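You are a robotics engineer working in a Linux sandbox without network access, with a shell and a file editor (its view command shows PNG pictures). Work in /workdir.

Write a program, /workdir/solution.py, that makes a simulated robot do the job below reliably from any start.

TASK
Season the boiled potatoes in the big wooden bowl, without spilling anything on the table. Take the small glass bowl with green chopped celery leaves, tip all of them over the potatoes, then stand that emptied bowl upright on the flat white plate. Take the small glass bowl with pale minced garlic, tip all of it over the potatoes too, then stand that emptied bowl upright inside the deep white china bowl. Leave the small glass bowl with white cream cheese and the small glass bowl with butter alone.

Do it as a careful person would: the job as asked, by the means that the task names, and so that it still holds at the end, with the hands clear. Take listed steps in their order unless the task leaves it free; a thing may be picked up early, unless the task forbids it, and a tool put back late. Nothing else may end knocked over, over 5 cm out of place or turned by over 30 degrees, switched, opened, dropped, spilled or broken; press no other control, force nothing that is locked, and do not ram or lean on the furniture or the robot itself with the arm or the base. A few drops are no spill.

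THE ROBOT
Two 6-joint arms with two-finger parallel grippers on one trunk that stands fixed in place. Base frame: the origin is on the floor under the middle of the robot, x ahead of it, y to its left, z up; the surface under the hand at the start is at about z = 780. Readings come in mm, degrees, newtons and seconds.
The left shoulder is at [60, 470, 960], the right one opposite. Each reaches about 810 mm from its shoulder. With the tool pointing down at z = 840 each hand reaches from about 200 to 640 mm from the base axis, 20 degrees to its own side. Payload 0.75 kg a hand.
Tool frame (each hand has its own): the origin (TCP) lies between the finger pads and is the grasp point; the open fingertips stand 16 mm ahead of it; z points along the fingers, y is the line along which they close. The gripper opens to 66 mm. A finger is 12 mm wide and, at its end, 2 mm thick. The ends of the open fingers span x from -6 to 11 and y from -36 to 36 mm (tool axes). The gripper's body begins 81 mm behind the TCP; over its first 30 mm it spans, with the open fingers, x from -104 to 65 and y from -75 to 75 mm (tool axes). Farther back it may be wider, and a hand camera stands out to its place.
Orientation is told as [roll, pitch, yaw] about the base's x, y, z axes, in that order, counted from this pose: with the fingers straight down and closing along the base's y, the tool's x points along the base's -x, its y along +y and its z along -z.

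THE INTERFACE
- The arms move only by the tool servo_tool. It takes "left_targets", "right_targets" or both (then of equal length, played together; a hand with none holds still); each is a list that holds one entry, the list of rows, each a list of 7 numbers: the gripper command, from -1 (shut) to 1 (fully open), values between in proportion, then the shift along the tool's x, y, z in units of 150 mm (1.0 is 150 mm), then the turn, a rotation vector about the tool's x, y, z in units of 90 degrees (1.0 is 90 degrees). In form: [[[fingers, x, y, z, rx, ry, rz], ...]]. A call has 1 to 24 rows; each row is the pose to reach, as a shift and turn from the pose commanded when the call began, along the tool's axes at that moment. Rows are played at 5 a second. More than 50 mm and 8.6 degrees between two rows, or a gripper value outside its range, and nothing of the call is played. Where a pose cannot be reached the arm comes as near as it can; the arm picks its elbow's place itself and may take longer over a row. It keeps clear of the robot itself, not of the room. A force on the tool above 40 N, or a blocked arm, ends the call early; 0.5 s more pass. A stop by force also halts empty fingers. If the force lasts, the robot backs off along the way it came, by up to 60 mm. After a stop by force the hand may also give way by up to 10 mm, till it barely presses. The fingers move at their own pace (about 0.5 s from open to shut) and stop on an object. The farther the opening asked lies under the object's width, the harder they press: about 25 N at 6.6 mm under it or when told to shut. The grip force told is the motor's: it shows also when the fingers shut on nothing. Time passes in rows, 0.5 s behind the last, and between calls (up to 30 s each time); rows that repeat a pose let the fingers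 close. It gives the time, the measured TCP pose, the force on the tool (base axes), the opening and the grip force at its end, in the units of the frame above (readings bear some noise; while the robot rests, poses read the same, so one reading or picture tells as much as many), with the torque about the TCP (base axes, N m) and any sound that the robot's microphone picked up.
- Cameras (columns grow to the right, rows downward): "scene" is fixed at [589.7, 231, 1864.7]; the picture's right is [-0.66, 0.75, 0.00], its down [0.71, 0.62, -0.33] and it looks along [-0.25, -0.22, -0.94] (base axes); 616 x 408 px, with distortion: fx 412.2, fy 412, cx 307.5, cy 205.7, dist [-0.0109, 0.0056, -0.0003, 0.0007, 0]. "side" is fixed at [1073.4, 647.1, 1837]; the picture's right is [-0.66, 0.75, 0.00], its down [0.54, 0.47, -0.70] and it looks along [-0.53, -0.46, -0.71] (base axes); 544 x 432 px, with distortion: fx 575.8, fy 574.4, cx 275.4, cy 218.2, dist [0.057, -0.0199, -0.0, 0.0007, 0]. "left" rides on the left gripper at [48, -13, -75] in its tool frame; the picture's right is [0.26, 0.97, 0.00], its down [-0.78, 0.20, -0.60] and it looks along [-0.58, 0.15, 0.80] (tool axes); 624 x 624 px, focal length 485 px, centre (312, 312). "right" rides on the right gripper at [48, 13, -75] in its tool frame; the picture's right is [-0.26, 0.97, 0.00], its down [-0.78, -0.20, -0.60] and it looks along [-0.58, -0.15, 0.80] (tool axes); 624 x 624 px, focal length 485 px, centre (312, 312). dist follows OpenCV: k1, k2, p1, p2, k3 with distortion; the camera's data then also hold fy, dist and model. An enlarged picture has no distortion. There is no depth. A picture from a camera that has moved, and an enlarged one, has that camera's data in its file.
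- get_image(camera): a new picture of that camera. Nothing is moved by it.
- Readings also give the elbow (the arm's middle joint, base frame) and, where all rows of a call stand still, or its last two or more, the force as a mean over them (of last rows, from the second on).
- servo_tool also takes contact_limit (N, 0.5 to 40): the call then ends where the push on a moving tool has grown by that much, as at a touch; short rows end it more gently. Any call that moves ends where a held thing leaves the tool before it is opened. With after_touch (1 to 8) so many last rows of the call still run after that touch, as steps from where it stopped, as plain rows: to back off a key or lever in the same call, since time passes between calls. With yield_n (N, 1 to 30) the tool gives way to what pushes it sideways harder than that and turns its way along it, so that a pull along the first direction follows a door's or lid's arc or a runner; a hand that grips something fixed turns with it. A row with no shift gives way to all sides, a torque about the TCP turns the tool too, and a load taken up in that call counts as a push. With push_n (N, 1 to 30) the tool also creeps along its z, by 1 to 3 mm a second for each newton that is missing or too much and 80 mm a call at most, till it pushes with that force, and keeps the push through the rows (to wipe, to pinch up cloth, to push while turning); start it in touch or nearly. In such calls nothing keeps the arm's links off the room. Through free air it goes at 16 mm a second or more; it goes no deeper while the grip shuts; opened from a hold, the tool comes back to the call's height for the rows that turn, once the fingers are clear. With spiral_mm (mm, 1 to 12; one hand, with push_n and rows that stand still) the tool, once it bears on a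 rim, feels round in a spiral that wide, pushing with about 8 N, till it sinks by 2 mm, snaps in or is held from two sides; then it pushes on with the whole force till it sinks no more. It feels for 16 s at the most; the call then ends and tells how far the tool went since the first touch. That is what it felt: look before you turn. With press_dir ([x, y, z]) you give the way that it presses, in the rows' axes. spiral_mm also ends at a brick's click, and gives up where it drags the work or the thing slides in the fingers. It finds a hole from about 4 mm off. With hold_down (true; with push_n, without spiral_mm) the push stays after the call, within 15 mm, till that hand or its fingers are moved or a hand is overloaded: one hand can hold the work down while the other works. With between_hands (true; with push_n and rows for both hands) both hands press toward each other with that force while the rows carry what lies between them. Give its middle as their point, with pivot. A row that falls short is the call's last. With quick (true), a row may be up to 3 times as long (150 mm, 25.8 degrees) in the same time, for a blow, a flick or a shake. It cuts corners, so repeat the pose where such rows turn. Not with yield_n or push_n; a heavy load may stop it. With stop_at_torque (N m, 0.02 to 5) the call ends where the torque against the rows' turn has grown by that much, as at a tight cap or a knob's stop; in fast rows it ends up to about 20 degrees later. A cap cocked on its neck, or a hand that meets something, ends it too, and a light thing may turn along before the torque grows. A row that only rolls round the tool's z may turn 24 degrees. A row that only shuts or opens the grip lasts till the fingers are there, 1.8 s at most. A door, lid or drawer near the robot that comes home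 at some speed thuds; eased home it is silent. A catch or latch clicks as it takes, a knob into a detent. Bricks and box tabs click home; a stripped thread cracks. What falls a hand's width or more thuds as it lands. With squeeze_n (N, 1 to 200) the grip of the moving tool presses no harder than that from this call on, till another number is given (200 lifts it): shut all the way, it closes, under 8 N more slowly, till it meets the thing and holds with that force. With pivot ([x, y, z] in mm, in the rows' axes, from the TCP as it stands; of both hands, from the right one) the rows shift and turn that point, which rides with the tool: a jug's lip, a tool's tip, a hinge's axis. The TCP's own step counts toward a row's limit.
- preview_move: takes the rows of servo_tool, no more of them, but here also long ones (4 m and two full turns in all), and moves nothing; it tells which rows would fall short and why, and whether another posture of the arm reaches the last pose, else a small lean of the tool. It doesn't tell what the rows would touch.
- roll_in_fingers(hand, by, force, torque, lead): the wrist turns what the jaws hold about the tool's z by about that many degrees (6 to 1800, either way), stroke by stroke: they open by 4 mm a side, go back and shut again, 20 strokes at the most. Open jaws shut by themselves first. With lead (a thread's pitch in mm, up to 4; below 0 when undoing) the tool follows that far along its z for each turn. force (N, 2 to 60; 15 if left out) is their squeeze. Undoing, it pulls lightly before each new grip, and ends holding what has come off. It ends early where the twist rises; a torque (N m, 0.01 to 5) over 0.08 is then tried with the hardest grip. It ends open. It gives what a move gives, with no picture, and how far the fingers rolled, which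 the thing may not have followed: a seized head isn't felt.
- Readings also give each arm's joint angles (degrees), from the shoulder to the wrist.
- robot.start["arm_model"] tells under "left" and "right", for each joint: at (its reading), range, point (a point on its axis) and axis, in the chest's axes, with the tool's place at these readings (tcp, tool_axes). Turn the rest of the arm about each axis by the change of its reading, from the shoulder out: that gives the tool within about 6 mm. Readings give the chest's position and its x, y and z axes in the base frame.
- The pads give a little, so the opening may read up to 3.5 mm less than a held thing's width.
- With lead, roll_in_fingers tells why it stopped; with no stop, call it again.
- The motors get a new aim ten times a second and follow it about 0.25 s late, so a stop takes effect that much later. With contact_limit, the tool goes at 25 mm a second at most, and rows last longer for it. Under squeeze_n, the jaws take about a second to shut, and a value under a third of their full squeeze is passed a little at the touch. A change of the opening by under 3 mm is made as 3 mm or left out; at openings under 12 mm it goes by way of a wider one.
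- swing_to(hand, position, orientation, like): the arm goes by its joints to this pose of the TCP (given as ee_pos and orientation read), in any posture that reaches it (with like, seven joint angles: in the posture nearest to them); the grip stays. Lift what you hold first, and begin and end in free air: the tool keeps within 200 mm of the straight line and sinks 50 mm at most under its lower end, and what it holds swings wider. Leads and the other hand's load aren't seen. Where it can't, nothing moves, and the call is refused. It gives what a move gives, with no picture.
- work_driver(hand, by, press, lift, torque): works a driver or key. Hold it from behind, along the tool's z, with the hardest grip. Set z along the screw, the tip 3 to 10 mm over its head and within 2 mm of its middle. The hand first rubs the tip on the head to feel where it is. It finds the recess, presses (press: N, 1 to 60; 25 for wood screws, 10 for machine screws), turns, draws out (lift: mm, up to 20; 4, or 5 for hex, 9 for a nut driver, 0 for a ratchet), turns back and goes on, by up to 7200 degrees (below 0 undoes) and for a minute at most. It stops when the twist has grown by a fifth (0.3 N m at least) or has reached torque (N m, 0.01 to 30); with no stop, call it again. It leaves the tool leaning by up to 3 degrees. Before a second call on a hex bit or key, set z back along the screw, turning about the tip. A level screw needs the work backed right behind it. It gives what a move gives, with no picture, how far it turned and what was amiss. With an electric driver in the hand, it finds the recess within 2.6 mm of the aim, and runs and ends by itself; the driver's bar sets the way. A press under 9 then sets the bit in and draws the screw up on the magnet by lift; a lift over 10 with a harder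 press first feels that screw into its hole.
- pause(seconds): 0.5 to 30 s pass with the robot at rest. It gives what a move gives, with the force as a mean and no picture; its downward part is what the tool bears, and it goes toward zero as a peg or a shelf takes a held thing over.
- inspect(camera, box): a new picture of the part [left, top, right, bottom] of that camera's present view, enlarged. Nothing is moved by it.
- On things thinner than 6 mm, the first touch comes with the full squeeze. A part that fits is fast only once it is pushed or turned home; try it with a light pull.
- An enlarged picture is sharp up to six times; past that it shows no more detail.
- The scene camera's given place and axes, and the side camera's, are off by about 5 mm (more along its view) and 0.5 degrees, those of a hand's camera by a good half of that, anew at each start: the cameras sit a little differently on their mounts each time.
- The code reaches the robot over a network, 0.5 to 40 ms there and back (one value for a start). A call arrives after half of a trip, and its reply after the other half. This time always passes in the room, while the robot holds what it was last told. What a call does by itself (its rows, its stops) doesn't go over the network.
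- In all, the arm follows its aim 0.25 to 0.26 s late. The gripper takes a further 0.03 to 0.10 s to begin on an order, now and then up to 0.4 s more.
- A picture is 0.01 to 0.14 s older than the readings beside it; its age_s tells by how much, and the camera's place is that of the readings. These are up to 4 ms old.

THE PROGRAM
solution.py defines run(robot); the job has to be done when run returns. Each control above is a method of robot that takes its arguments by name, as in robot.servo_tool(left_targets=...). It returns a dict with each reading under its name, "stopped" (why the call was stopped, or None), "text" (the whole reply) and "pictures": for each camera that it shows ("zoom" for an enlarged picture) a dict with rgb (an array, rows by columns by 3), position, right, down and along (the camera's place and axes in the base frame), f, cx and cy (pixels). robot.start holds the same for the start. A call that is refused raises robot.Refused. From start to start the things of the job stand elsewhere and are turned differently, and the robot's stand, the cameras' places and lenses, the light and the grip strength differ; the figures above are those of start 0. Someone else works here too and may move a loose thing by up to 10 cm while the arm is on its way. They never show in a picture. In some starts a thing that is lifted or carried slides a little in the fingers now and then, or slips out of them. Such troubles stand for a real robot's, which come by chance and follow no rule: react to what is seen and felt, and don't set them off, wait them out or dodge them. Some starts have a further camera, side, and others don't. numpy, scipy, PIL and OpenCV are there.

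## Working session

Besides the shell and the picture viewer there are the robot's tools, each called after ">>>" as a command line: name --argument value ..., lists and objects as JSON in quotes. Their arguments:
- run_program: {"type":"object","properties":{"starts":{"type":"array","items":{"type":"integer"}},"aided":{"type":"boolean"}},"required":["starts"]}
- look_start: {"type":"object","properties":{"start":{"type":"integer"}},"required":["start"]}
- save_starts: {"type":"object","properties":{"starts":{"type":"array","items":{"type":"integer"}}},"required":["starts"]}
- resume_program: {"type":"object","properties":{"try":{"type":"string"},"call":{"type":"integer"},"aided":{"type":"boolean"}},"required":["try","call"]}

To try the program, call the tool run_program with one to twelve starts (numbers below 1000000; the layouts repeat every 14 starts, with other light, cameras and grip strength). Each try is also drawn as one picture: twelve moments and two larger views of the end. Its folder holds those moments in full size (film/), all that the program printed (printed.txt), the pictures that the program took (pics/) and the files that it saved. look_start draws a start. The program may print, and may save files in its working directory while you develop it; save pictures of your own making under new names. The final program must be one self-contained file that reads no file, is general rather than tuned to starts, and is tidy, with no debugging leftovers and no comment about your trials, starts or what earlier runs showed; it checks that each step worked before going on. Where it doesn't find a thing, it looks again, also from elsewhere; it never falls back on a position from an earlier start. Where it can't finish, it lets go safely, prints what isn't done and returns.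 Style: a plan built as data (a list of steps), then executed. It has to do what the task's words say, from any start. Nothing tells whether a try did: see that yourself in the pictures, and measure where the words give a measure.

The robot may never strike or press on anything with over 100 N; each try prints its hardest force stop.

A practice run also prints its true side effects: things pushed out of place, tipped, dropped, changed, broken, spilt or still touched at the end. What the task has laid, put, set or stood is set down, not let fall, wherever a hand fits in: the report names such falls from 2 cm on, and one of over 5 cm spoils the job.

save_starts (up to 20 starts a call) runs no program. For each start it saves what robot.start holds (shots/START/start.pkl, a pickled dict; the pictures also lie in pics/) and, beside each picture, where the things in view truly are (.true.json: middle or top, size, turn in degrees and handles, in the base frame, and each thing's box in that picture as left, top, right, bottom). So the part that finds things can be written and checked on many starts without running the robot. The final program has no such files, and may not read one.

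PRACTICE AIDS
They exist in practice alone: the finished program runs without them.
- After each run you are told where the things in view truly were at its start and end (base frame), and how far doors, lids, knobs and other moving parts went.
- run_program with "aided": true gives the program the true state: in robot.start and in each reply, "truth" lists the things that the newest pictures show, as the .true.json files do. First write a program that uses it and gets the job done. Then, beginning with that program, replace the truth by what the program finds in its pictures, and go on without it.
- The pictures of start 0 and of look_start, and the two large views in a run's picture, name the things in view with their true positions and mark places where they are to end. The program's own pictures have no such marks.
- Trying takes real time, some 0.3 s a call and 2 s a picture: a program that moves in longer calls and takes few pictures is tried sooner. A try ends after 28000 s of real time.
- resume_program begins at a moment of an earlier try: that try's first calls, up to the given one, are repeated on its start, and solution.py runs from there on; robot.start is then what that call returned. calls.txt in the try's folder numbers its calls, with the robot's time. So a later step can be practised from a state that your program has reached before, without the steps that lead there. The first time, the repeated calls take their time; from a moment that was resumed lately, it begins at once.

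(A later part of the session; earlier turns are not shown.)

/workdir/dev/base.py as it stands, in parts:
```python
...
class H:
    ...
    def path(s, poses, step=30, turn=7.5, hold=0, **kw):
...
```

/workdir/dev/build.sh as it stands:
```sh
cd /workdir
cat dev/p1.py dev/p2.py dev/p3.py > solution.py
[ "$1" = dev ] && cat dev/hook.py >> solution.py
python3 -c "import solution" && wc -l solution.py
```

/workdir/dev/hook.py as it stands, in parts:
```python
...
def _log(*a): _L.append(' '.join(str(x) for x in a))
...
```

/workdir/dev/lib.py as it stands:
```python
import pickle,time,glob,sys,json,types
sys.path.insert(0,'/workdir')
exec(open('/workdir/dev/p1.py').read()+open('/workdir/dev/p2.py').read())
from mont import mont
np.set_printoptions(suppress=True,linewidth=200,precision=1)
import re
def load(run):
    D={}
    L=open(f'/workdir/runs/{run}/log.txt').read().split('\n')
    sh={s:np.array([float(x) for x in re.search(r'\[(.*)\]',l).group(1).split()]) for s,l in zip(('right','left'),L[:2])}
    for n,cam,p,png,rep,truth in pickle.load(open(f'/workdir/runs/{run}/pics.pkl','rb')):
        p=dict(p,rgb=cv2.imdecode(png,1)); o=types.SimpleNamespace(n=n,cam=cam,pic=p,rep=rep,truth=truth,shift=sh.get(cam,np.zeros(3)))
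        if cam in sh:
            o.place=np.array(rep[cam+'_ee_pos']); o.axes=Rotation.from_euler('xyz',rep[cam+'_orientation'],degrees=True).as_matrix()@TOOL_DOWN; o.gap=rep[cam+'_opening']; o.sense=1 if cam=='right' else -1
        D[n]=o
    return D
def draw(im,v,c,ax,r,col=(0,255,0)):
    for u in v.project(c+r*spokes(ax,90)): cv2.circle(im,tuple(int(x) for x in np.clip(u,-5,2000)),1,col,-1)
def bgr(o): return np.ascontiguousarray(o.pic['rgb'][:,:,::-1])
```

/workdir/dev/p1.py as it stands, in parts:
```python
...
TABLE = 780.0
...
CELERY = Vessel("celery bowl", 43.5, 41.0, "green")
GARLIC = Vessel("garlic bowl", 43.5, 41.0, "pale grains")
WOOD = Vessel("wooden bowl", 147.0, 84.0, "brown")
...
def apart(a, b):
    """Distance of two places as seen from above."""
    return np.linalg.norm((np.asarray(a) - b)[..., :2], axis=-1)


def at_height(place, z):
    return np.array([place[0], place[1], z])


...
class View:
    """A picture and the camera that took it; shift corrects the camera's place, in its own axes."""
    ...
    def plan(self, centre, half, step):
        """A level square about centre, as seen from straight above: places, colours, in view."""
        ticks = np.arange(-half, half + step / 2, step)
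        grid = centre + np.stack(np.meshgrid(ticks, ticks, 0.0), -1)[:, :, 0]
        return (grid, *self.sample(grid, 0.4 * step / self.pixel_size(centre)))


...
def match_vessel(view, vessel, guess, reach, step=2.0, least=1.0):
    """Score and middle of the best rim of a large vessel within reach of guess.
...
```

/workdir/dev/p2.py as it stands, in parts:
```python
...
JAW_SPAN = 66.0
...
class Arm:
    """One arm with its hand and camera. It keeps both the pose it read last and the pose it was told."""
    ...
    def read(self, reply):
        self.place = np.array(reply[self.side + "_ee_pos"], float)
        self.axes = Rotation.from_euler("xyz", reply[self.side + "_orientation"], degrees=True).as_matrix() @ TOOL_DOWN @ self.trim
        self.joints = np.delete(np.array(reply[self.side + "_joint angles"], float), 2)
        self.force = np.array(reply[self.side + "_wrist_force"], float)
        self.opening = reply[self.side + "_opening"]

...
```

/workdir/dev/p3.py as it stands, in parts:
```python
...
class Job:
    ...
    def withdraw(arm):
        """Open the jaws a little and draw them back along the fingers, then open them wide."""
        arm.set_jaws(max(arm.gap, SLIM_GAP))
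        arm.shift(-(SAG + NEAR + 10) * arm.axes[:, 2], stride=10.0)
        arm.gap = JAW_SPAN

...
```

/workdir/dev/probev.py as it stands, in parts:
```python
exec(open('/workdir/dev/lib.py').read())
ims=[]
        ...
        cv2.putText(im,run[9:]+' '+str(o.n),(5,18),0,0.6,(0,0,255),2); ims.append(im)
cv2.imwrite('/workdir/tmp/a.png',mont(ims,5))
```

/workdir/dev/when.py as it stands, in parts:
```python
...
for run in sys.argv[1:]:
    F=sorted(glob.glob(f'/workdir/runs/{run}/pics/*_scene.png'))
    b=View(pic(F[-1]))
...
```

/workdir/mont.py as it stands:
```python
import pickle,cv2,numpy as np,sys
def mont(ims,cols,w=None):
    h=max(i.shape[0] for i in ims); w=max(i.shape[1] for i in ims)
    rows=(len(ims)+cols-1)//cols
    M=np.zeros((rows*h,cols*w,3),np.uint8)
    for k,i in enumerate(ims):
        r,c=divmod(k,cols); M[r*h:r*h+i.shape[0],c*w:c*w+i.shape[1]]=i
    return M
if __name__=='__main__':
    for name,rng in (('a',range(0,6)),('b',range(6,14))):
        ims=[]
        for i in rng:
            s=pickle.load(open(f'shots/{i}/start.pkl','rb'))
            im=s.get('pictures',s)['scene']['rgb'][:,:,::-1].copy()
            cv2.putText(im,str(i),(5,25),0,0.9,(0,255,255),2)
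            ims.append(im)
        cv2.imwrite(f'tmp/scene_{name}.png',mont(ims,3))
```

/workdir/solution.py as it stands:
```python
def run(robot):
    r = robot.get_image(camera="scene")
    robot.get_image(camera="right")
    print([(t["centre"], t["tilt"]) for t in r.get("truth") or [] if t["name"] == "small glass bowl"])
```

>>> resume_program --try "043_start54" --call 18 --aided true

```text
start 54: the program ran to its end; ended at 27 s after 2 calls; force stops 0; side effects: none; picture: runs/047_start54/film.png
truly, at the start (base frame, mm): small glass bowl middle [550.0, -230.0, 801.0], turned -90.0 degrees; wooden bowl middle [530.0, 0.0, 822.0], turned -90.0 degrees; side plate middle [395.0, -240.0, 790.0], turned -90.0 degrees; small glass bowl middle [540.0, 230.0, 801.0], turned -90.0 degrees; serving dish middle [402.0, 280.0, 814.0], turned -88.0 degrees; serving spoon middle [434.0, -4.0, 845.0], turned -134.0 degrees; potato piece middle [457.0, 11.0, 798.0], turned -89.0 degrees; potato piece middle [471.0, 25.0, 795.0], turned -89.0 degrees; potato piece middle [481.0, -2.0, 815.0], turned -97.0 degrees; potato piece middle [520.0, 45.0, 814.0], turned -86.0 degrees; potato piece middle [473.0, -19.0, 798.0], turned -93.0 degrees; potato piece middle [502.0, 24.0, 797.0], turned -91.0 degrees; potato piece middle [513.0, 0.0, 811.0], turned -85.0 degrees; potato piece middle [509.0, -40.0, 814.0], turned -89.0 degrees; potato piece middle [534.0, 22.0, 809.0], turned -97.0 degrees; potato piece middle [498.0, -21.0, 794.0], turned -89.0 degrees
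truly, at the end (base frame, mm): small glass bowl middle [550.0, -231.0, 801.0], turned -90.0 degrees; wooden bowl middle [530.0, 0.0, 822.0], turned -90.0 degrees; side plate middle [395.0, -240.0, 790.0], turned -90.0 degrees; small glass bowl middle [540.0, 230.0, 801.0], turned -90.0 degrees; serving dish middle [402.0, 280.0, 814.0], turned -88.0 degrees; potato piece middle [539.0, -93.0, 807.0], turned -90.0 degrees; potato piece middle [548.0, -81.0, 802.0], turned -95.0 degrees; potato piece middle [504.0, -75.0, 801.0], turned -92.0 degrees; potato piece middle [520.0, -66.0, 793.0], turned -90.0 degrees; potato piece middle [531.0, -61.0, 814.0], turned -83.0 degrees; potato piece middle [587.0, -68.0, 812.0], turned -89.0 degrees; potato piece middle [487.0, -59.0, 800.0], turned -90.0 degrees; potato piece middle [556.0, -59.0, 816.0], turned -80.0 degrees; potato piece middle [509.0, -40.0, 814.0], turned -89.0 degrees; potato piece middle [584.0, -48.0, 797.0], turned -70.0 degrees; potato piece middle [540.0, -38.0, 814.0], turned -91.0 degrees
[([550.0, -231.0, 801.0], 1), ([540.0, 230.0, 801.0], 0)]
```

>>> resume_program --try "043_start59" --call 18 --aided true

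```text
start 59: the program ran to its end; ended at 28 s after 2 calls; force stops 0; side effects: herb bowl is still touched; picture: runs/048_start59/film.png
truly, at the start (base frame, mm): small glass bowl middle [550.0, -230.0, 801.0], turned -90.0 degrees; wooden bowl middle [530.0, 0.0, 822.0], turned -90.0 degrees; side plate middle [395.0, -240.0, 790.0], turned -90.0 degrees; small glass bowl middle [545.0, 264.0, 801.0], turned 3.0 degrees; serving dish middle [366.0, 296.0, 814.0], turned -111.0 degrees; serving spoon middle [434.0, -4.0, 845.0], turned -134.0 degrees; potato piece middle [487.0, -59.0, 800.0], turned -90.0 degrees; potato piece middle [457.0, 11.0, 798.0], turned -89.0 degrees; potato piece middle [481.0, -2.0, 815.0], turned -97.0 degrees; potato piece middle [473.0, -19.0, 798.0], turned -93.0 degrees; potato piece middle [504.0, -75.0, 801.0], turned -92.0 degrees; potato piece middle [509.0, -40.0, 814.0], turned -89.0 degrees; potato piece middle [471.0, 25.0, 795.0], turned -89.0 degrees; potato piece middle [520.0, 45.0, 814.0], turned -86.0 degrees; potato piece middle [494.0, -38.0, 794.0], turned -98.0 degrees; potato piece middle [531.0, -61.0, 814.0], turned -83.0 degrees
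truly, at the end (base frame, mm): small glass bowl middle [551.0, -230.0, 801.0], turned -91.0 degrees; wooden bowl middle [530.0, 0.0, 822.0], turned -90.0 degrees; side plate middle [395.0, -240.0, 790.0], turned -90.0 degrees; small glass bowl middle [545.0, 264.0, 801.0], turned 3.0 degrees; serving dish middle [366.0, 296.0, 814.0], turned -111.0 degrees; potato piece middle [539.0, -93.0, 807.0], turned -90.0 degrees; potato piece middle [548.0, -81.0, 802.0], turned -95.0 degrees; potato piece middle [504.0, -75.0, 801.0], turned -92.0 degrees; potato piece middle [520.0, -66.0, 793.0], turned -90.0 degrees; potato piece middle [531.0, -61.0, 814.0], turned -83.0 degrees; potato piece middle [487.0, -59.0, 800.0], turned -90.0 degrees; potato piece middle [587.0, -68.0, 812.0], turned -89.0 degrees; potato piece middle [556.0, -59.0, 816.0], turned -80.0 degrees; potato piece middle [509.0, -40.0, 814.0], turned -89.0 degrees; potato piece middle [540.0, -38.0, 814.0], turned -91.0 degrees; potato piece middle [494.0, -38.0, 794.0], turned -98.0 degrees
[([551.0, -230.0, 801.0], 1), ([545.0, 264.0, 801.0], 0)]
```

>>> resume_program --try "043_start55" --call 19 --aided true

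```text
start 55: the program ran to its end; ended at 28 s after 2 calls; force stops 0; side effects: herb bowl is still touched; picture: runs/049_start55/film.png
truly, at the start (base frame, mm): small glass bowl middle [600.0, -180.0, 801.0], turned -90.0 degrees; wooden bowl middle [580.0, 50.0, 822.0], turned -90.0 degrees; side plate middle [425.0, -238.0, 790.0], turned -100.0 degrees; small glass bowl middle [590.0, 264.0, 801.0], turned -170.0 degrees; serving dish middle [426.0, 400.0, 814.0], turned -78.0 degrees; serving spoon middle [484.0, 46.0, 845.0], turned -134.0 degrees; potato piece middle [507.0, 61.0, 798.0], turned -89.0 degrees; potato piece middle [531.0, 47.0, 815.0], turned -97.0 degrees; potato piece middle [521.0, 75.0, 795.0], turned -89.0 degrees; potato piece middle [523.0, 30.0, 798.0], turned -93.0 degrees; potato piece middle [570.0, 95.0, 814.0], turned -86.0 degrees; potato piece middle [552.0, 74.0, 797.0], turned -91.0 degrees; potato piece middle [563.0, 50.0, 811.0], turned -85.0 degrees; potato piece middle [559.0, 10.0, 814.0], turned -89.0 degrees; potato piece middle [584.0, 72.0, 809.0], turned -97.0 degrees; potato piece middle [537.0, -10.0, 800.0], turned -90.0 degrees
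truly, at the end (base frame, mm): small glass bowl middle [601.0, -182.0, 801.0], turned -94.0 degrees; wooden bowl middle [580.0, 50.0, 822.0], turned -90.0 degrees; side plate middle [425.0, -238.0, 790.0], turned -100.0 degrees; small glass bowl middle [590.0, 264.0, 801.0], turned -170.0 degrees; serving dish middle [426.0, 400.0, 814.0], turned -78.0 degrees; potato piece middle [589.0, -43.0, 807.0], turned -90.0 degrees; potato piece middle [598.0, -31.0, 802.0], turned -95.0 degrees; potato piece middle [554.0, -25.0, 801.0], turned -92.0 degrees; potato piece middle [581.0, -11.0, 814.0], turned -83.0 degrees; potato piece middle [537.0, -10.0, 800.0], turned -90.0 degrees; potato piece middle [637.0, -18.0, 812.0], turned -89.0 degrees; potato piece middle [606.0, -9.0, 816.0], turned -80.0 degrees; potato piece middle [598.0, -6.0, 794.0], turned -104.0 degrees; potato piece middle [559.0, 10.0, 814.0], turned -89.0 degrees; potato piece middle [590.0, 12.0, 814.0], turned -91.0 degrees; potato piece middle [634.0, 1.0, 797.0], turned -70.0 degrees
[([601.0, -182.0, 801.0], 2), ([590.0, 264.0, 801.0], 0)]
```

```bash
cd /workdir && cat > dev/when3.py <<'EOF'
exec(open('/workdir/dev/lib.py').read())
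def pic(f):
    j=json.load(open(f[:-4]+'.json')); j['rgb']=cv2.imread(f)[:,:,::-1]
    return j
ims=[]
for run in sys.argv[1:]:
    f=sorted(glob.glob(f'/workdir/runs/{run}/pics/*_scene.png'))[-1]
    b=View(pic(f))
    sc,w=match_vessel(b,WOOD,np.array([480,20,WOOD.rim_z]),520)
    c=at_height(w,TABLE)+[60,-230,0]
    B=b.plan(c,170,1.0)[1]
    im=(255*(B/255.)**0.8).astype(np.uint8)[:,:,::-1].copy()
    cv2.putText(im,run+' '+f[-13:-10],(5,18),0,0.6,(0,0,255),2); ims.append(im)
cv2.imwrite('/workdir/tmp/a.png',mont(ims,5))
EOF
python3 dev/when3.py 045_start50 046_start52 047_start54 048_start59 049_start55
```

```text
(no output)
```

View /workdir/tmp/a.png

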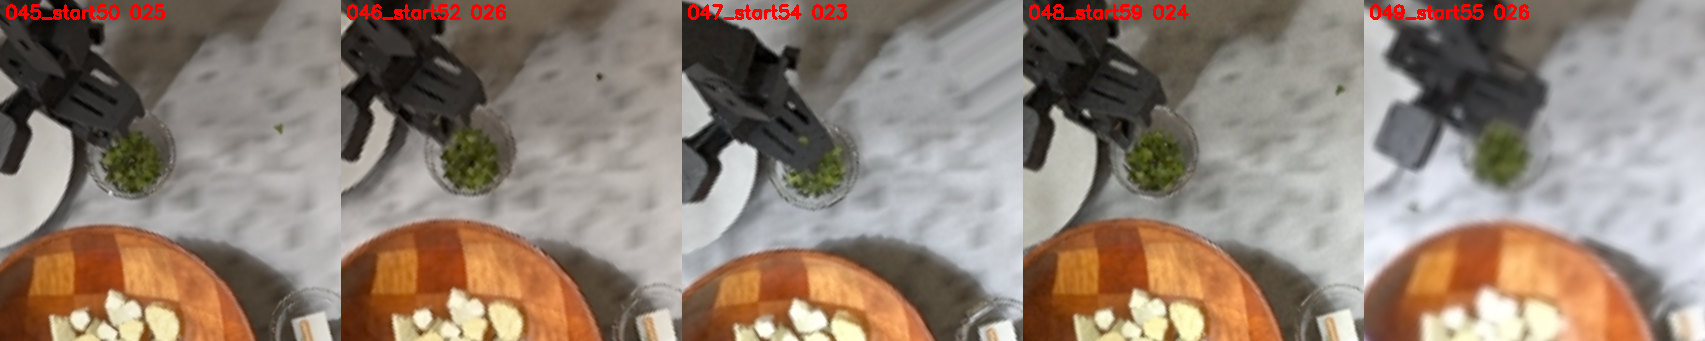

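>>> resume_program --try "043_start50" --call 18 --aided true

```text
start 50: the program ran to its end; ended at 25 s after 2 calls; force stops 0; side effects: none; picture: runs/050_start50/film.png
truly, at the start (base frame, mm): small glass bowl middle [600.0, -180.0, 801.0], turned -90.0 degrees; wooden bowl middle [580.0, 50.0, 822.0], turned -90.0 degrees; side plate middle [445.0, -190.0, 790.0], turned -90.0 degrees; small glass bowl middle [593.0, 293.0, 801.0], turned -13.0 degrees; serving dish middle [410.0, 364.0, 814.0], turned 73.0 degrees; serving spoon middle [484.0, 46.0, 845.0], turned -134.0 degrees; potato piece middle [507.0, 61.0, 798.0], turned -89.0 degrees; potato piece middle [521.0, 75.0, 795.0], turned -89.0 degrees; potato piece middle [531.0, 47.0, 815.0], turned -97.0 degrees; potato piece middle [537.0, -10.0, 800.0], turned -90.0 degrees; potato piece middle [570.0, 95.0, 814.0], turned -86.0 degrees; potato piece middle [523.0, 30.0, 798.0], turned -93.0 degrees; potato piece middle [554.0, -25.0, 801.0], turned -92.0 degrees; potato piece middle [552.0, 74.0, 797.0], turned -91.0 degrees; potato piece middle [559.0, 10.0, 814.0], turned -89.0 degrees; potato piece middle [563.0, 50.0, 811.0], turned -85.0 degrees
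truly, at the end (base frame, mm): small glass bowl middle [600.0, -180.0, 801.0], turned -90.0 degrees; wooden bowl middle [580.0, 50.0, 822.0], turned -90.0 degrees; side plate middle [445.0, -190.0, 790.0], turned -90.0 degrees; small glass bowl middle [593.0, 293.0, 801.0], turned -13.0 degrees; serving dish middle [410.0, 364.0, 814.0], turned 73.0 degrees; potato piece middle [589.0, -43.0, 807.0], turned -90.0 degrees; potato piece middle [598.0, -31.0, 802.0], turned -95.0 degrees; potato piece middle [554.0, -25.0, 801.0], turned -92.0 degrees; potato piece middle [570.0, -16.0, 793.0], turned -90.0 degrees; potato piece middle [581.0, -11.0, 814.0], turned -83.0 degrees; potato piece middle [537.0, -10.0, 800.0], turned -90.0 degrees; potato piece middle [637.0, -18.0, 812.0], turned -89.0 degrees; potato piece middle [606.0, -9.0, 816.0], turned -80.0 degrees; potato piece middle [559.0, 10.0, 814.0], turned -89.0 degrees; potato piece middle [590.0, 12.0, 814.0], turned -91.0 degrees; potato piece middle [634.0, 1.0, 797.0], turned -70.0 degrees
[([600.0, -180.0, 801.0], 0), ([593.0, 293.0, 801.0], 0)]
```

>>> resume_program --try "043_start52" --call 18 --aided true

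```text
start 52: the program ran to its end; ended at 26 s after 2 calls; force stops 0; side effects: herb bowl is still touched; picture: runs/051_start52/film.png
truly, at the start (base frame, mm): small glass bowl middle [600.0, -230.0, 801.0], turned -90.0 degrees; wooden bowl middle [580.0, 0.0, 822.0], turned -90.0 degrees; side plate middle [426.0, -287.0, 790.0], turned -102.0 degrees; small glass bowl middle [584.0, 313.0, 801.0], turned 74.0 degrees; serving dish middle [417.0, 321.0, 814.0], turned 1.0 degrees; serving spoon middle [484.0, -4.0, 845.0], turned -134.0 degrees; potato piece middle [507.0, 11.0, 798.0], turned -89.0 degrees; potato piece middle [522.0, -20.0, 798.0], turned -93.0 degrees; potato piece middle [531.0, -3.0, 815.0], turned -97.0 degrees; potato piece middle [537.0, -60.0, 800.0], turned -90.0 degrees; potato piece middle [559.0, -40.0, 814.0], turned -89.0 degrees; potato piece middle [554.0, -75.0, 801.0], turned -92.0 degrees; potato piece middle [544.0, -38.0, 794.0], turned -98.0 degrees; potato piece middle [521.0, 25.0, 795.0], turned -89.0 degrees; potato piece middle [548.0, -22.0, 794.0], turned -89.0 degrees; potato piece middle [563.0, 0.0, 811.0], turned -85.0 degrees
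truly, at the end (base frame, mm): small glass bowl middle [598.0, -233.0, 803.0], turned -90.0 degrees; wooden bowl middle [580.0, 0.0, 822.0], turned -90.0 degrees; side plate middle [426.0, -287.0, 790.0], turned -102.0 degrees; small glass bowl middle [584.0, 313.0, 801.0], turned 74.0 degrees; serving dish middle [417.0, 321.0, 814.0], turned 1.0 degrees; potato piece middle [589.0, -93.0, 807.0], turned -90.0 degrees; potato piece middle [598.0, -81.0, 802.0], turned -95.0 degrees; potato piece middle [554.0, -75.0, 801.0], turned -92.0 degrees; potato piece middle [570.0, -66.0, 793.0], turned -90.0 degrees; potato piece middle [581.0, -61.0, 814.0], turned -83.0 degrees; potato piece middle [537.0, -60.0, 800.0], turned -90.0 degrees; potato piece middle [637.0, -68.0, 812.0], turned -89.0 degrees; potato piece middle [606.0, -59.0, 816.0], turned -80.0 degrees; potato piece middle [559.0, -40.0, 814.0], turned -89.0 degrees; potato piece middle [590.0, -38.0, 814.0], turned -91.0 degrees; potato piece middle [544.0, -38.0, 794.0], turned -98.0 degrees
[([598.0, -233.0, 803.0], 7), ([584.0, 313.0, 801.0], 0)]
```

>>> resume_program --try "043_start59" --call 17 --aided true

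```text
start 59: the program ran to its end; ended at 26 s after 2 calls; force stops 0; side effects: herb bowl is still touched; picture: runs/052_start59/film.png
truly, at the start (base frame, mm): small glass bowl middle [550.0, -230.0, 801.0], turned -90.0 degrees; wooden bowl middle [530.0, 0.0, 822.0], turned -90.0 degrees; side plate middle [395.0, -240.0, 790.0], turned -90.0 degrees; small glass bowl middle [545.0, 264.0, 801.0], turned 3.0 degrees; serving dish middle [366.0, 296.0, 814.0], turned -111.0 degrees; serving spoon middle [434.0, -4.0, 845.0], turned -134.0 degrees; potato piece middle [487.0, -59.0, 800.0], turned -90.0 degrees; potato piece middle [457.0, 11.0, 798.0], turned -89.0 degrees; potato piece middle [481.0, -2.0, 815.0], turned -97.0 degrees; potato piece middle [473.0, -19.0, 798.0], turned -93.0 degrees; potato piece middle [504.0, -75.0, 801.0], turned -92.0 degrees; potato piece middle [509.0, -40.0, 814.0], turned -89.0 degrees; potato piece middle [471.0, 25.0, 795.0], turned -89.0 degrees; potato piece middle [520.0, 45.0, 814.0], turned -86.0 degrees; potato piece middle [494.0, -38.0, 794.0], turned -98.0 degrees; potato piece middle [531.0, -61.0, 814.0], turned -83.0 degrees
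truly, at the end (base frame, mm): small glass bowl middle [549.0, -231.0, 802.0], turned -90.0 degrees; wooden bowl middle [530.0, 0.0, 822.0], turned -90.0 degrees; side plate middle [395.0, -240.0, 790.0], turned -90.0 degrees; small glass bowl middle [545.0, 264.0, 801.0], turned 3.0 degrees; serving dish middle [366.0, 296.0, 814.0], turned -111.0 degrees; potato piece middle [539.0, -93.0, 807.0], turned -90.0 degrees; potato piece middle [548.0, -81.0, 802.0], turned -95.0 degrees; potato piece middle [504.0, -75.0, 801.0], turned -92.0 degrees; potato piece middle [520.0, -66.0, 793.0], turned -90.0 degrees; potato piece middle [487.0, -59.0, 800.0], turned -90.0 degrees; potato piece middle [531.0, -61.0, 814.0], turned -83.0 degrees; potato piece middle [587.0, -68.0, 812.0], turned -89.0 degrees; potato piece middle [556.0, -59.0, 816.0], turned -80.0 degrees; potato piece middle [509.0, -40.0, 814.0], turned -89.0 degrees; potato piece middle [494.0, -38.0, 794.0], turned -98.0 degrees; potato piece middle [540.0, -38.0, 814.0], turned -91.0 degrees
[([549.0, -231.0, 802.0], 4), ([545.0, 264.0, 801.0], 0)]
```

```bash
cd /workdir && python3 dev/when3.py 050_start50 051_start52 052_start59 && python3 - <<'EOF'
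import cv2,glob,numpy as np,sys
sys.path.insert(0,'/workdir')
from mont import mont
ims=[cv2.imread('/workdir/tmp/a.png')[:,:1023]]
row=[]
for run in ('050_start50','051_start52','052_start59','047_start54'):
    f=sorted(glob.glob(f'/workdir/runs/{run}/pics/*_right.png'))[-1]
    im=cv2.imread(f)[40:440,:400]; im=(255*(im/255.)**0.6).astype(np.uint8); row.append(cv2.resize(im,(480,480)))
row=np.hstack(row); top=np.zeros((ims[0].shape[0],row.shape[1],3),np.uint8); top[:,:1023]=ims[0]
cv2.imwrite('/workdir/tmp/a.png',np.vstack([top,row]))
EOF
```

```text
(no output)
```

View /workdir/tmp/a.png

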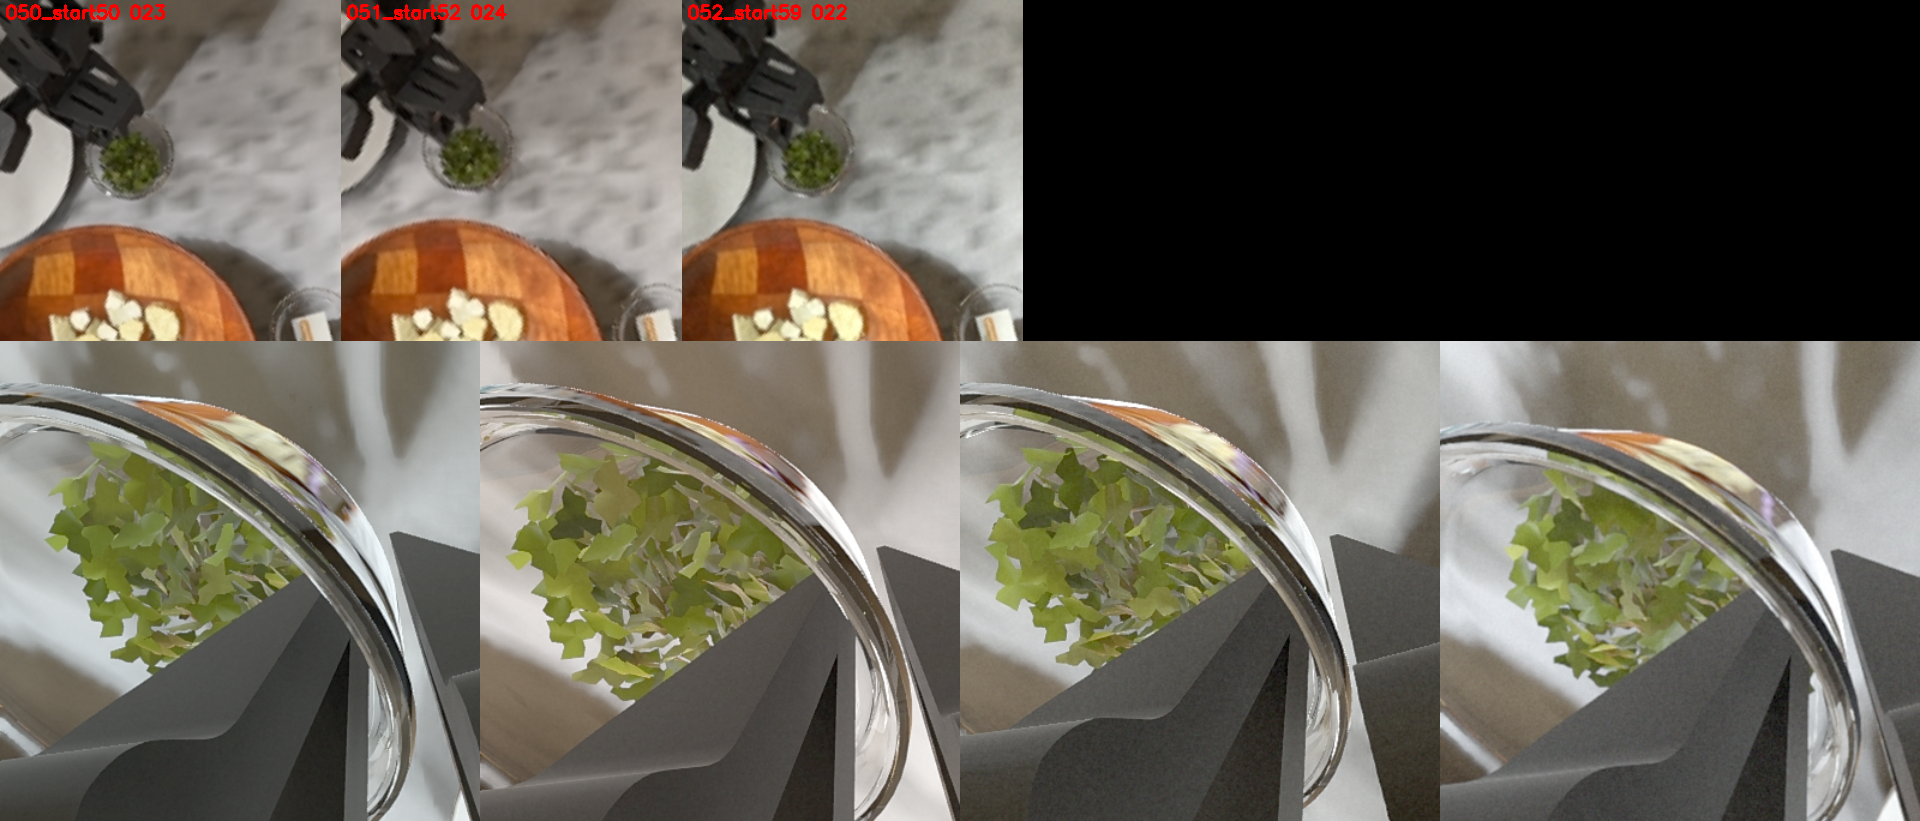

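```bash
cd /workdir && cat > dev/ba.py <<'EOF'
import cv2,glob,numpy as np,sys
sys.path.insert(0,'/workdir')
from mont import mont
ims=[]
for a,b in (('050_start50','043_start50'),('051_start52','043_start52'),('052_start59','043_start59'),('047_start54','043_start54')):
    A=cv2.imread(sorted(glob.glob(f'/workdir/runs/{a}/pics/*_right.png'))[-1]); B=cv2.imread(sorted(glob.glob(f'/workdir/runs/{b}/pics/*_right.png'))[4])
    A,B=[cv2.resize((255*(x[70:370,20:360]/255.)**0.6).astype(np.uint8),None,fx=1.7,fy=1.7,interpolation=cv2.INTER_CUBIC) for x in (A,B)]
    ga,gb=[cv2.cvtColor(x,cv2.COLOR_BGR2GRAY) for x in (A,B)]
    m=((A[...,1].astype(int)-A[...,0])>40).astype(np.uint8)*255
    orb=cv2.SIFT_create(contrastThreshold=0.005); k1,d1=orb.detectAndCompute(ga,m); k2,d2=orb.detectAndCompute(gb,None)
    M=[x for x,y in cv2.BFMatcher().knnMatch(d1,d2,k=2) if x.distance<0.8*y.distance]
    H,inl=cv2.findHomography(np.float32([k2[x.trainIdx].pt for x in M]),np.float32([k1[x.queryIdx].pt for x in M]),cv2.RANSAC,3)
    W=cv2.warpPerspective(B,H,A.shape[1::-1]); print(len(M),inl.sum())
    ims+=[A,W,np.clip(cv2.absdiff(cv2.GaussianBlur(A,(0,0),2),cv2.GaussianBlur(W,(0,0),2)).astype(int)*5,0,255).astype(np.uint8)]
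cv2.imwrite('/workdir/tmp/a.png',mont(ims,3))
EOF
python3 dev/ba.py
```

```text
92 45
72 7
68 11
36 5
```

View /workdir/tmp/a.png

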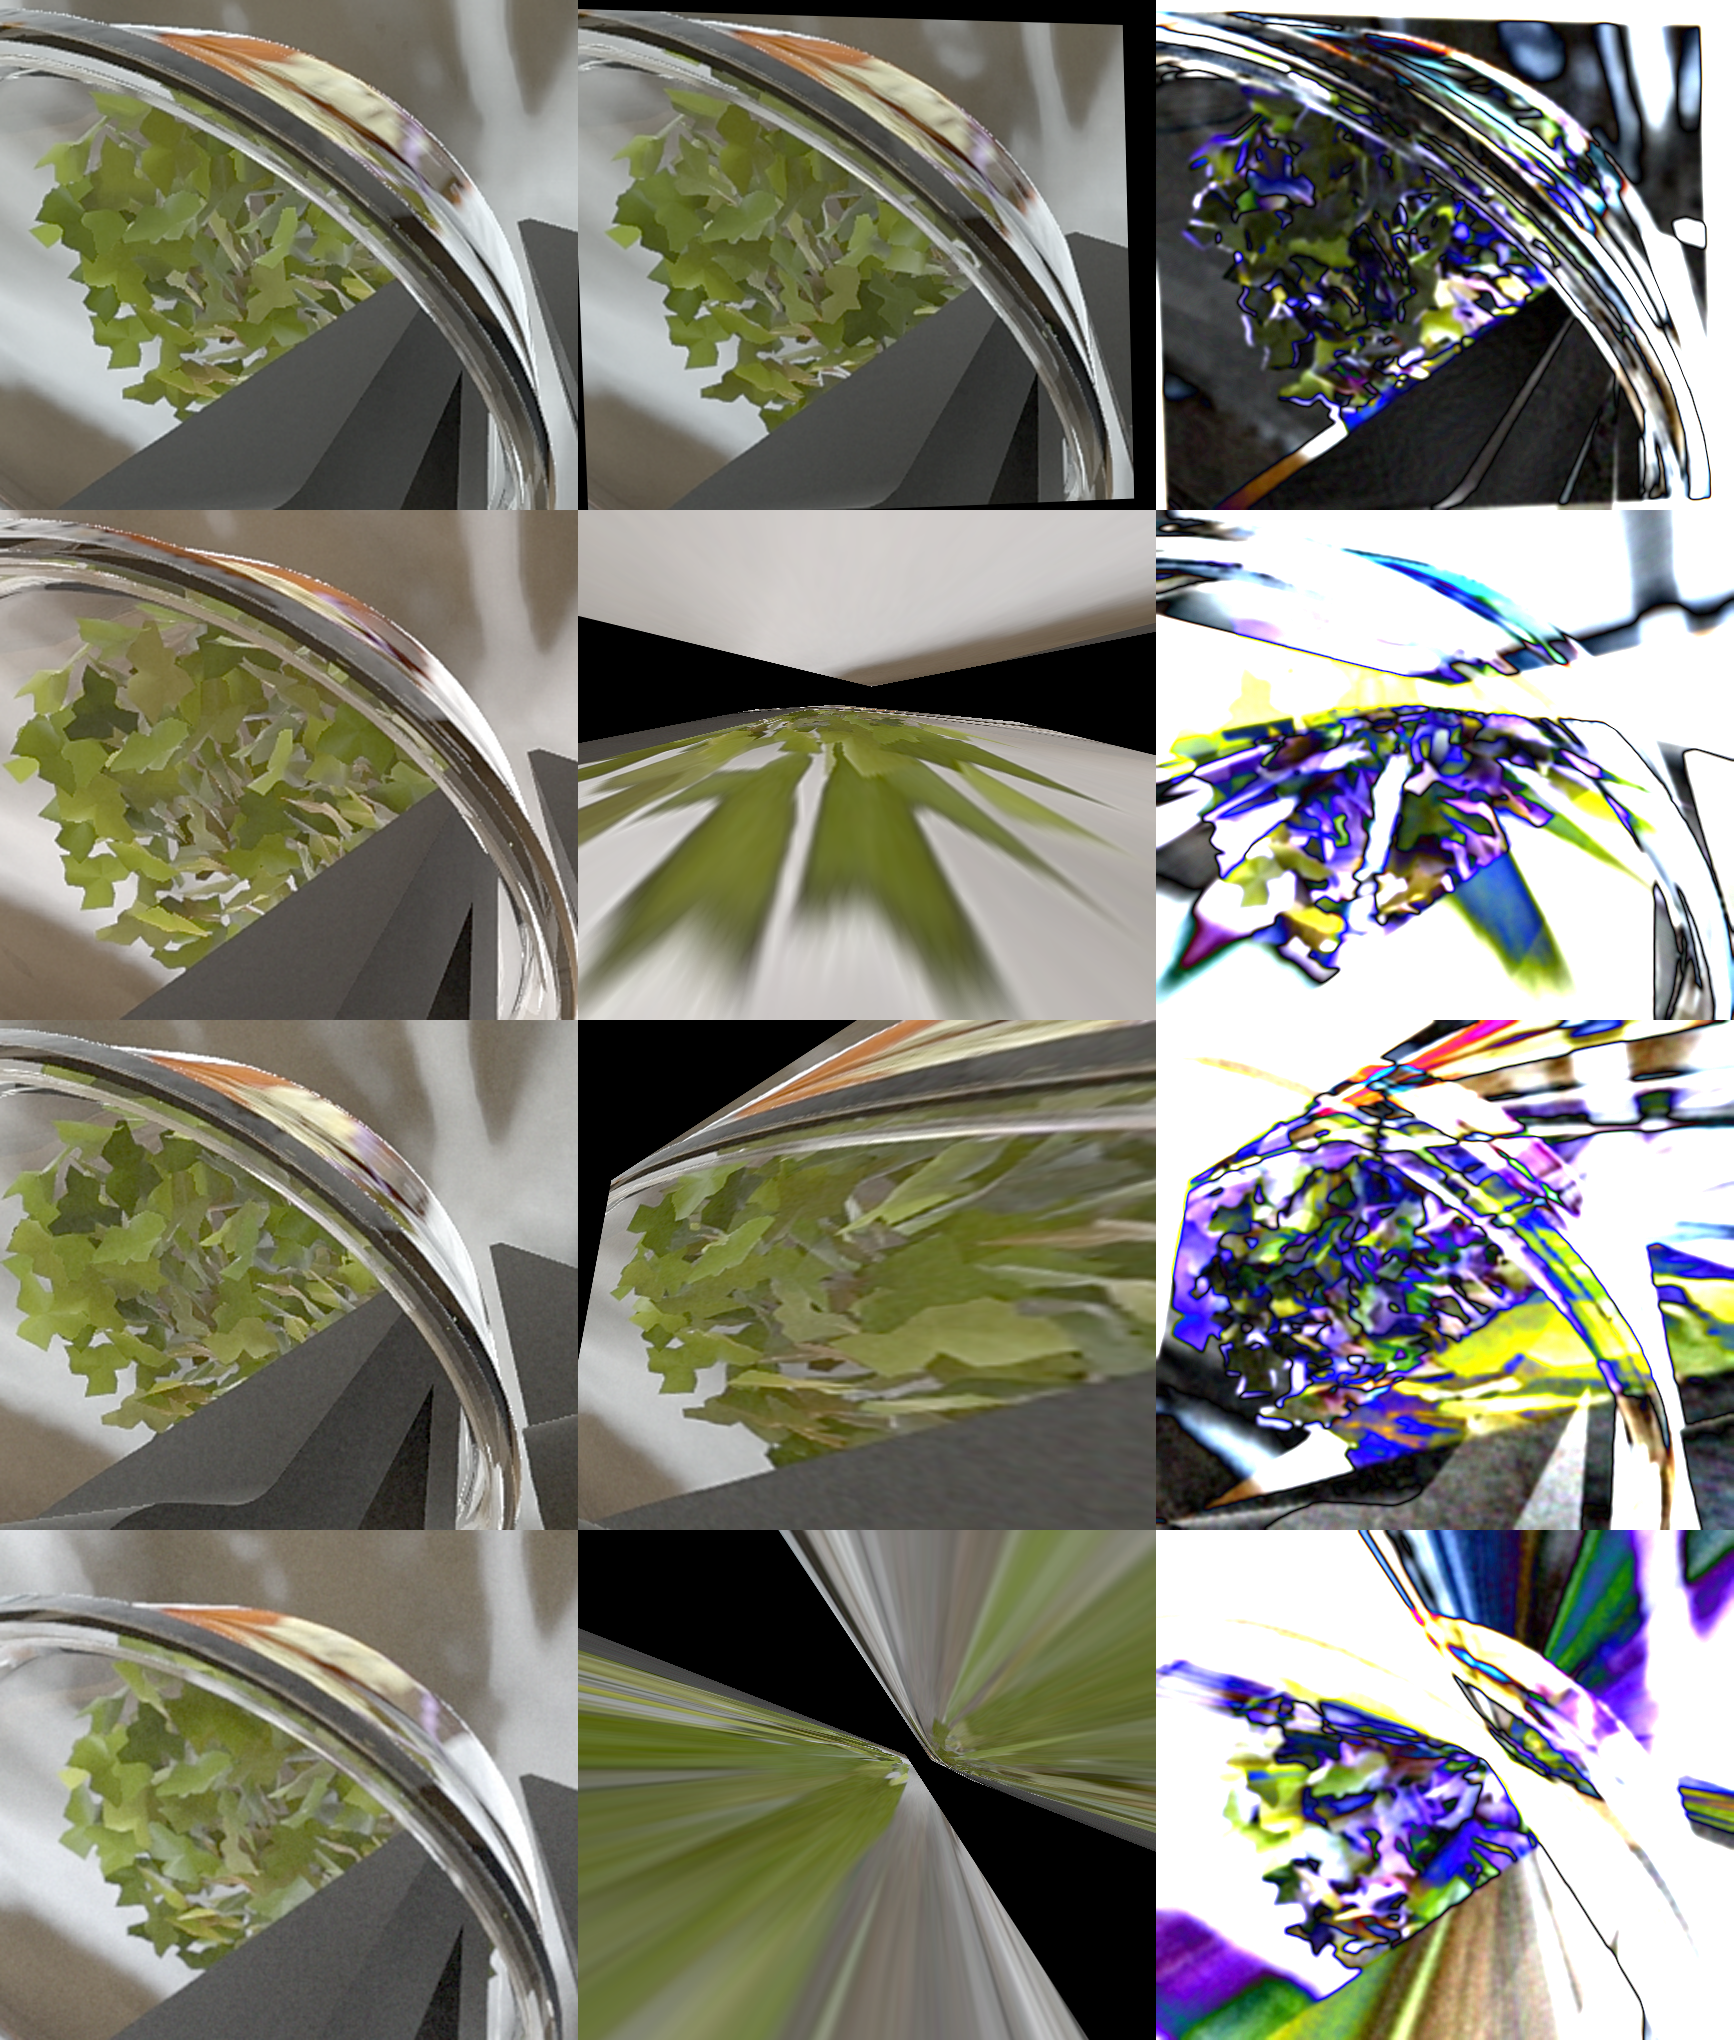

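```bash
cd /workdir && cat > dev/ba.py <<'EOF'
import cv2,glob,numpy as np,sys
sys.path.insert(0,'/workdir')
from mont import mont
ims=[]
for a,b in (('051_start52','043_start52'),('052_start59','043_start59'),('047_start54','043_start54')):
    A=cv2.imread(sorted(glob.glob(f'/workdir/runs/{a}/pics/*_right.png'))[-1]); B=cv2.imread(sorted(glob.glob(f'/workdir/runs/{b}/pics/*_right.png'))[4])
    ims+=[cv2.resize((255*(x[70:370,20:360]/255.)**0.6).astype(np.uint8),None,fx=1.5,fy=1.5,interpolation=cv2.INTER_CUBIC) for x in (A,B)]
cv2.imwrite('/workdir/tmp/a.png',mont(ims,2))
EOF
python3 dev/ba.py
```

```text
(no output)
```

View /workdir/tmp/a.png

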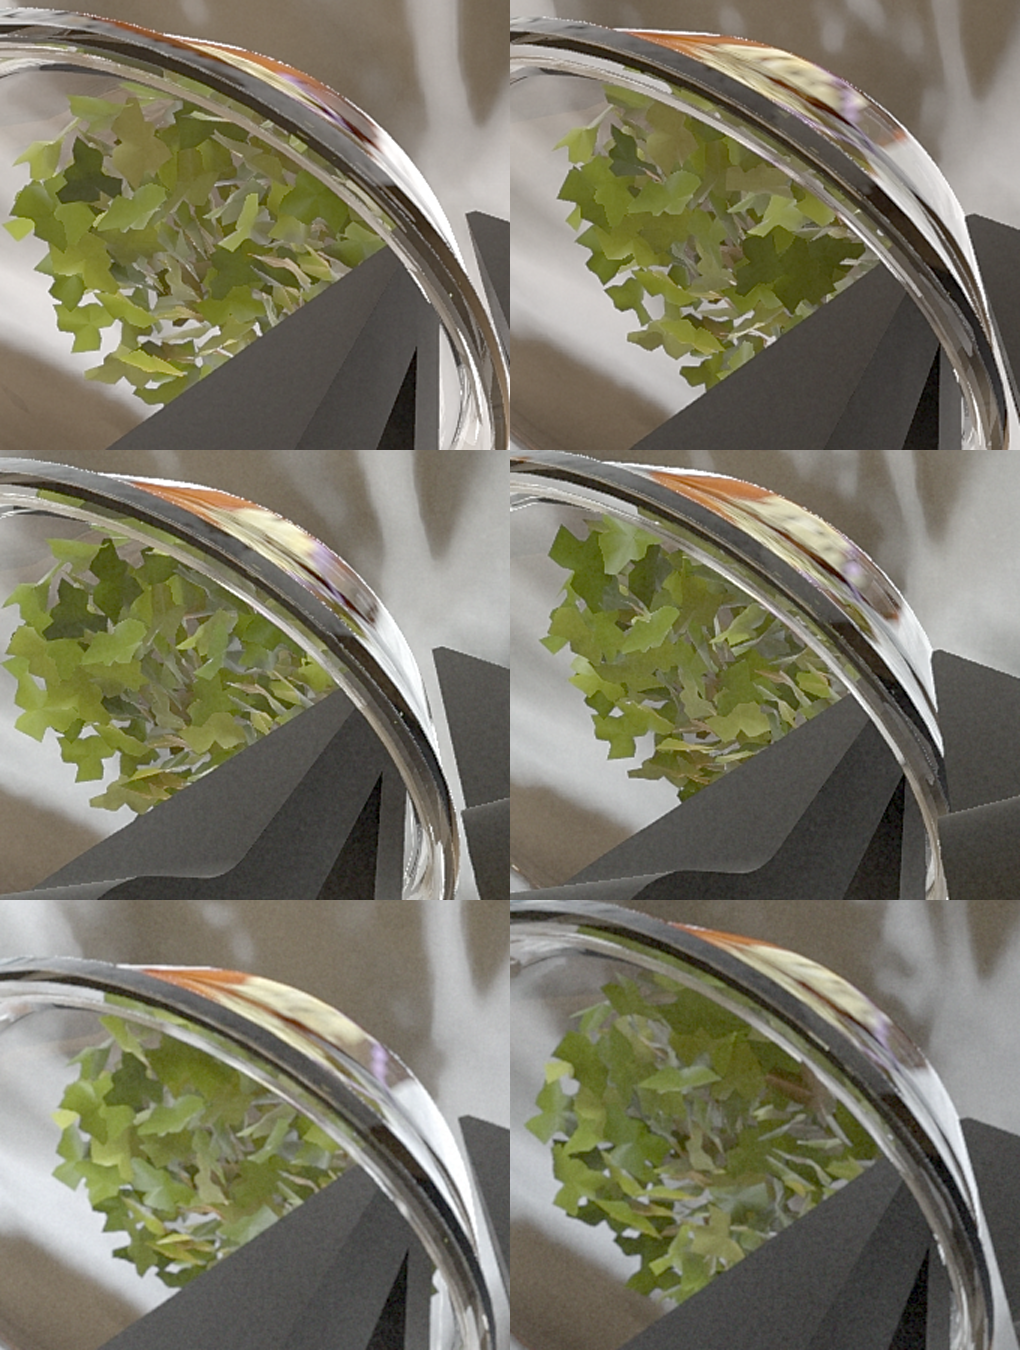

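```bash
cd /workdir
cat > dev/shut.py <<'EOF'

# ---- experiment: repeated pinches with several ways of shutting
_V=open('/workdir/tmp/variants').read().split()
_cur={'v':None}
def _rows(arm,gaps,**k):
    place,axes=arm.told
    r=arm.robot.servo_tool(**{arm.side+'_targets':[[[2*g/JAW_SPAN-1,0,0,0,0,0,0] for g in gaps]]},**k); arm.read(r); arm.gap=gaps[-1]
    _log('      rows',gaps[0],gaps[-1],len(gaps),k,'gap %.1f'%arm.opening,'force %.1f'%r[arm.side+'_grasp_force'],'t %.2f'%r['clock'])
def _shut(self):
    v=_cur['v']; self.robot.get_image(camera=self.side); _log('BEFORE',v,_S['n'],'t %.2f'%_S['t'])
    for part in v.split('+'):
        kind,*a=part.split(':'); a=[float(x) for x in a]
        if kind=='s': _rows(self,[0.0]*int(a[1] if len(a)>1 else 7),squeeze_n=a[0])
        if kind=='g': _rows(self,[a[0]]*4,squeeze_n=a[1] if len(a)>1 else 200.0)
        if kind=='r': _rows(self,list(np.linspace(self.gap,a[0],int(a[1])+1)[1:]),squeeze_n=a[2] if len(a)>2 else 200.0)
    self.robot.get_image(camera=self.side); _log('AFTER',v,_S['n'])
    self.robot.get_image(camera='scene')
Arm.shut_jaws=_shut
_pinch=Job.pinch
def _pinch2(self,arm,azimuth,rim,tight):
    for i,v in enumerate(_V[1:]*int(_V[0])):
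        _cur['v']=v
        az=azimuth+(0,-22,22,-11,11)[i%5]
        try: rim=_pinch(self,arm,az,rim,tight)
        except Setback as e: _log('SETBACK',e)
        arm.gap=5.0; _rows(arm,[0.0],squeeze_n=3.0)
        Job.withdraw(arm)
    raise KeyboardInterrupt
Job.pinch=_pinch2
_run2=_run
def _run(p):
    try: _run2(p)
    except KeyboardInterrupt: pass
PLAN=[s for s in PLAN if s.action=='take' and s.glass is (GARLIC if 'GARLIC' in open('/workdir/tmp/which').read() else CELERY)]
EOF
echo CELERY > tmp/which
echo "3 s:16 s:4:9+s:16:3 s:1:9+s:16:3 g:4+s:16 r:0.3:12+s:16:3 s:200 s:7:9+s:16:3" > tmp/variants
sh dev/build.sh dev; cat dev/shut.py >> solution.py
cat > dev/shutv.py <<'EOF'
exec(open('/workdir/dev/lib.py').read())
import collections
def same(A,B):
    A,B=[cv2.resize((255*(x[50:420,:380]/255.)**0.6).astype(np.uint8),None,fx=1.5,fy=1.5,interpolation=cv2.INTER_CUBIC) for x in (A,B)]
    ga,gb=[cv2.cvtColor(x,cv2.COLOR_BGR2GRAY) for x in (A,B)]
    m=cv2.erode(cv2.morphologyEx((((A[...,1].astype(int)-A[...,0])>35)&(A[...,1]>A[...,2])).astype(np.uint8),cv2.MORPH_CLOSE,np.ones((15,15),np.uint8)),np.ones((15,15),np.uint8))
    f=lambda g:(lambda x:x-cv2.GaussianBlur(x,(0,0),6))(cv2.GaussianBlur(g.astype(np.float32),(0,0),1.2))
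    fa,fb=f(ga),f(gb); sc=[]
    for y in range(70,fa.shape[0]-70,14):
        for x in range(20,fa.shape[1]-70,14):
            if m[y-12:y+12,x-12:x+12].all():
                r=cv2.matchTemplate(fb[y-70:y+70,max(0,x-70):x+70],fa[y-18:y+18,x-18:x+18],cv2.TM_CCOEFF_NORMED); sc.append(r.max())
    return np.mean(np.array(sc)>0.75) if sc else -1
def strays(o,c,ref):
    v=View(o.pic); g,B,valid=v.plan(c,330,1.5); A=View(ref.pic).plan(c,330,1.5)[1]
    def green(I):
        t=np.log(cv2.GaussianBlur(I,(0,0),1.0)+6); y=t[...,1]-t[...,2]-np.maximum(t[...,0]-t[...,1],0); return y-cv2.medianBlur(y.astype(np.float32),5)*0-cv2.GaussianBlur(y,(0,0),6)
    m=(green(B)>0.09)&(cv2.dilate(green(A),np.ones((7,7)))<0.05)&valid&(apart(g,c)>70)&(B.mean(-1)>45)
    return cv2.connectedComponents(cv2.dilate(m.astype(np.uint8),np.ones((5,5),np.uint8)))[0]-1
R=collections.defaultdict(list); ims=[]
for run in sys.argv[1:]:
    D=load(run); L=open(f'/workdir/runs/{run}/log.txt').read().split('\n')
    bs=[l.split() for l in L if l.startswith('BEFORE')]; As=[l.split() for l in L if l.startswith('AFTER')]
    gaps=[L[i-2].split('gap')[-1] for i,l in enumerate(L) if l.startswith('AFTER')]
    ref=[o for o in D.values() if o.cam=='scene'][0]
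    for b,a,g in zip(bs,As,gaps):
        A,B,S=D[int(b[2])],D[int(a[2])],D[int(a[2])+1]
        T=[[t for t in o.truth if t['name']=='small glass bowl'][0] for o in (A,B)]
        s=same(bgr(A),bgr(B)); c=at_height(T[1]['centre'],TABLE)
        print(run[9:],'%-24s'%b[1],'kept %.2f'%s,'tilt',T[0]['tilt'],T[1]['tilt'],'moved',np.array(T[1]['centre'])-T[0]['centre'],'gap',g,'t0',b[4],'strays',strays(S,c,ref))
        R[b[1]].append(s)
    im=(255*(View(S.pic).plan(c,330,1.2)[1]/255.)**0.8).astype(np.uint8)[:,:,::-1].copy(); cv2.putText(im,run,(5,18),0,0.6,(0,0,255),2); ims.append(im)
for k,v in R.items(): print('%-24s'%k,'mean kept %.2f'%np.mean(v),np.sort(np.round(v,2)).tolist())
cv2.imwrite('/workdir/tmp/a.png',mont(ims,3))
EOF
```

```text
1166 solution.py
```

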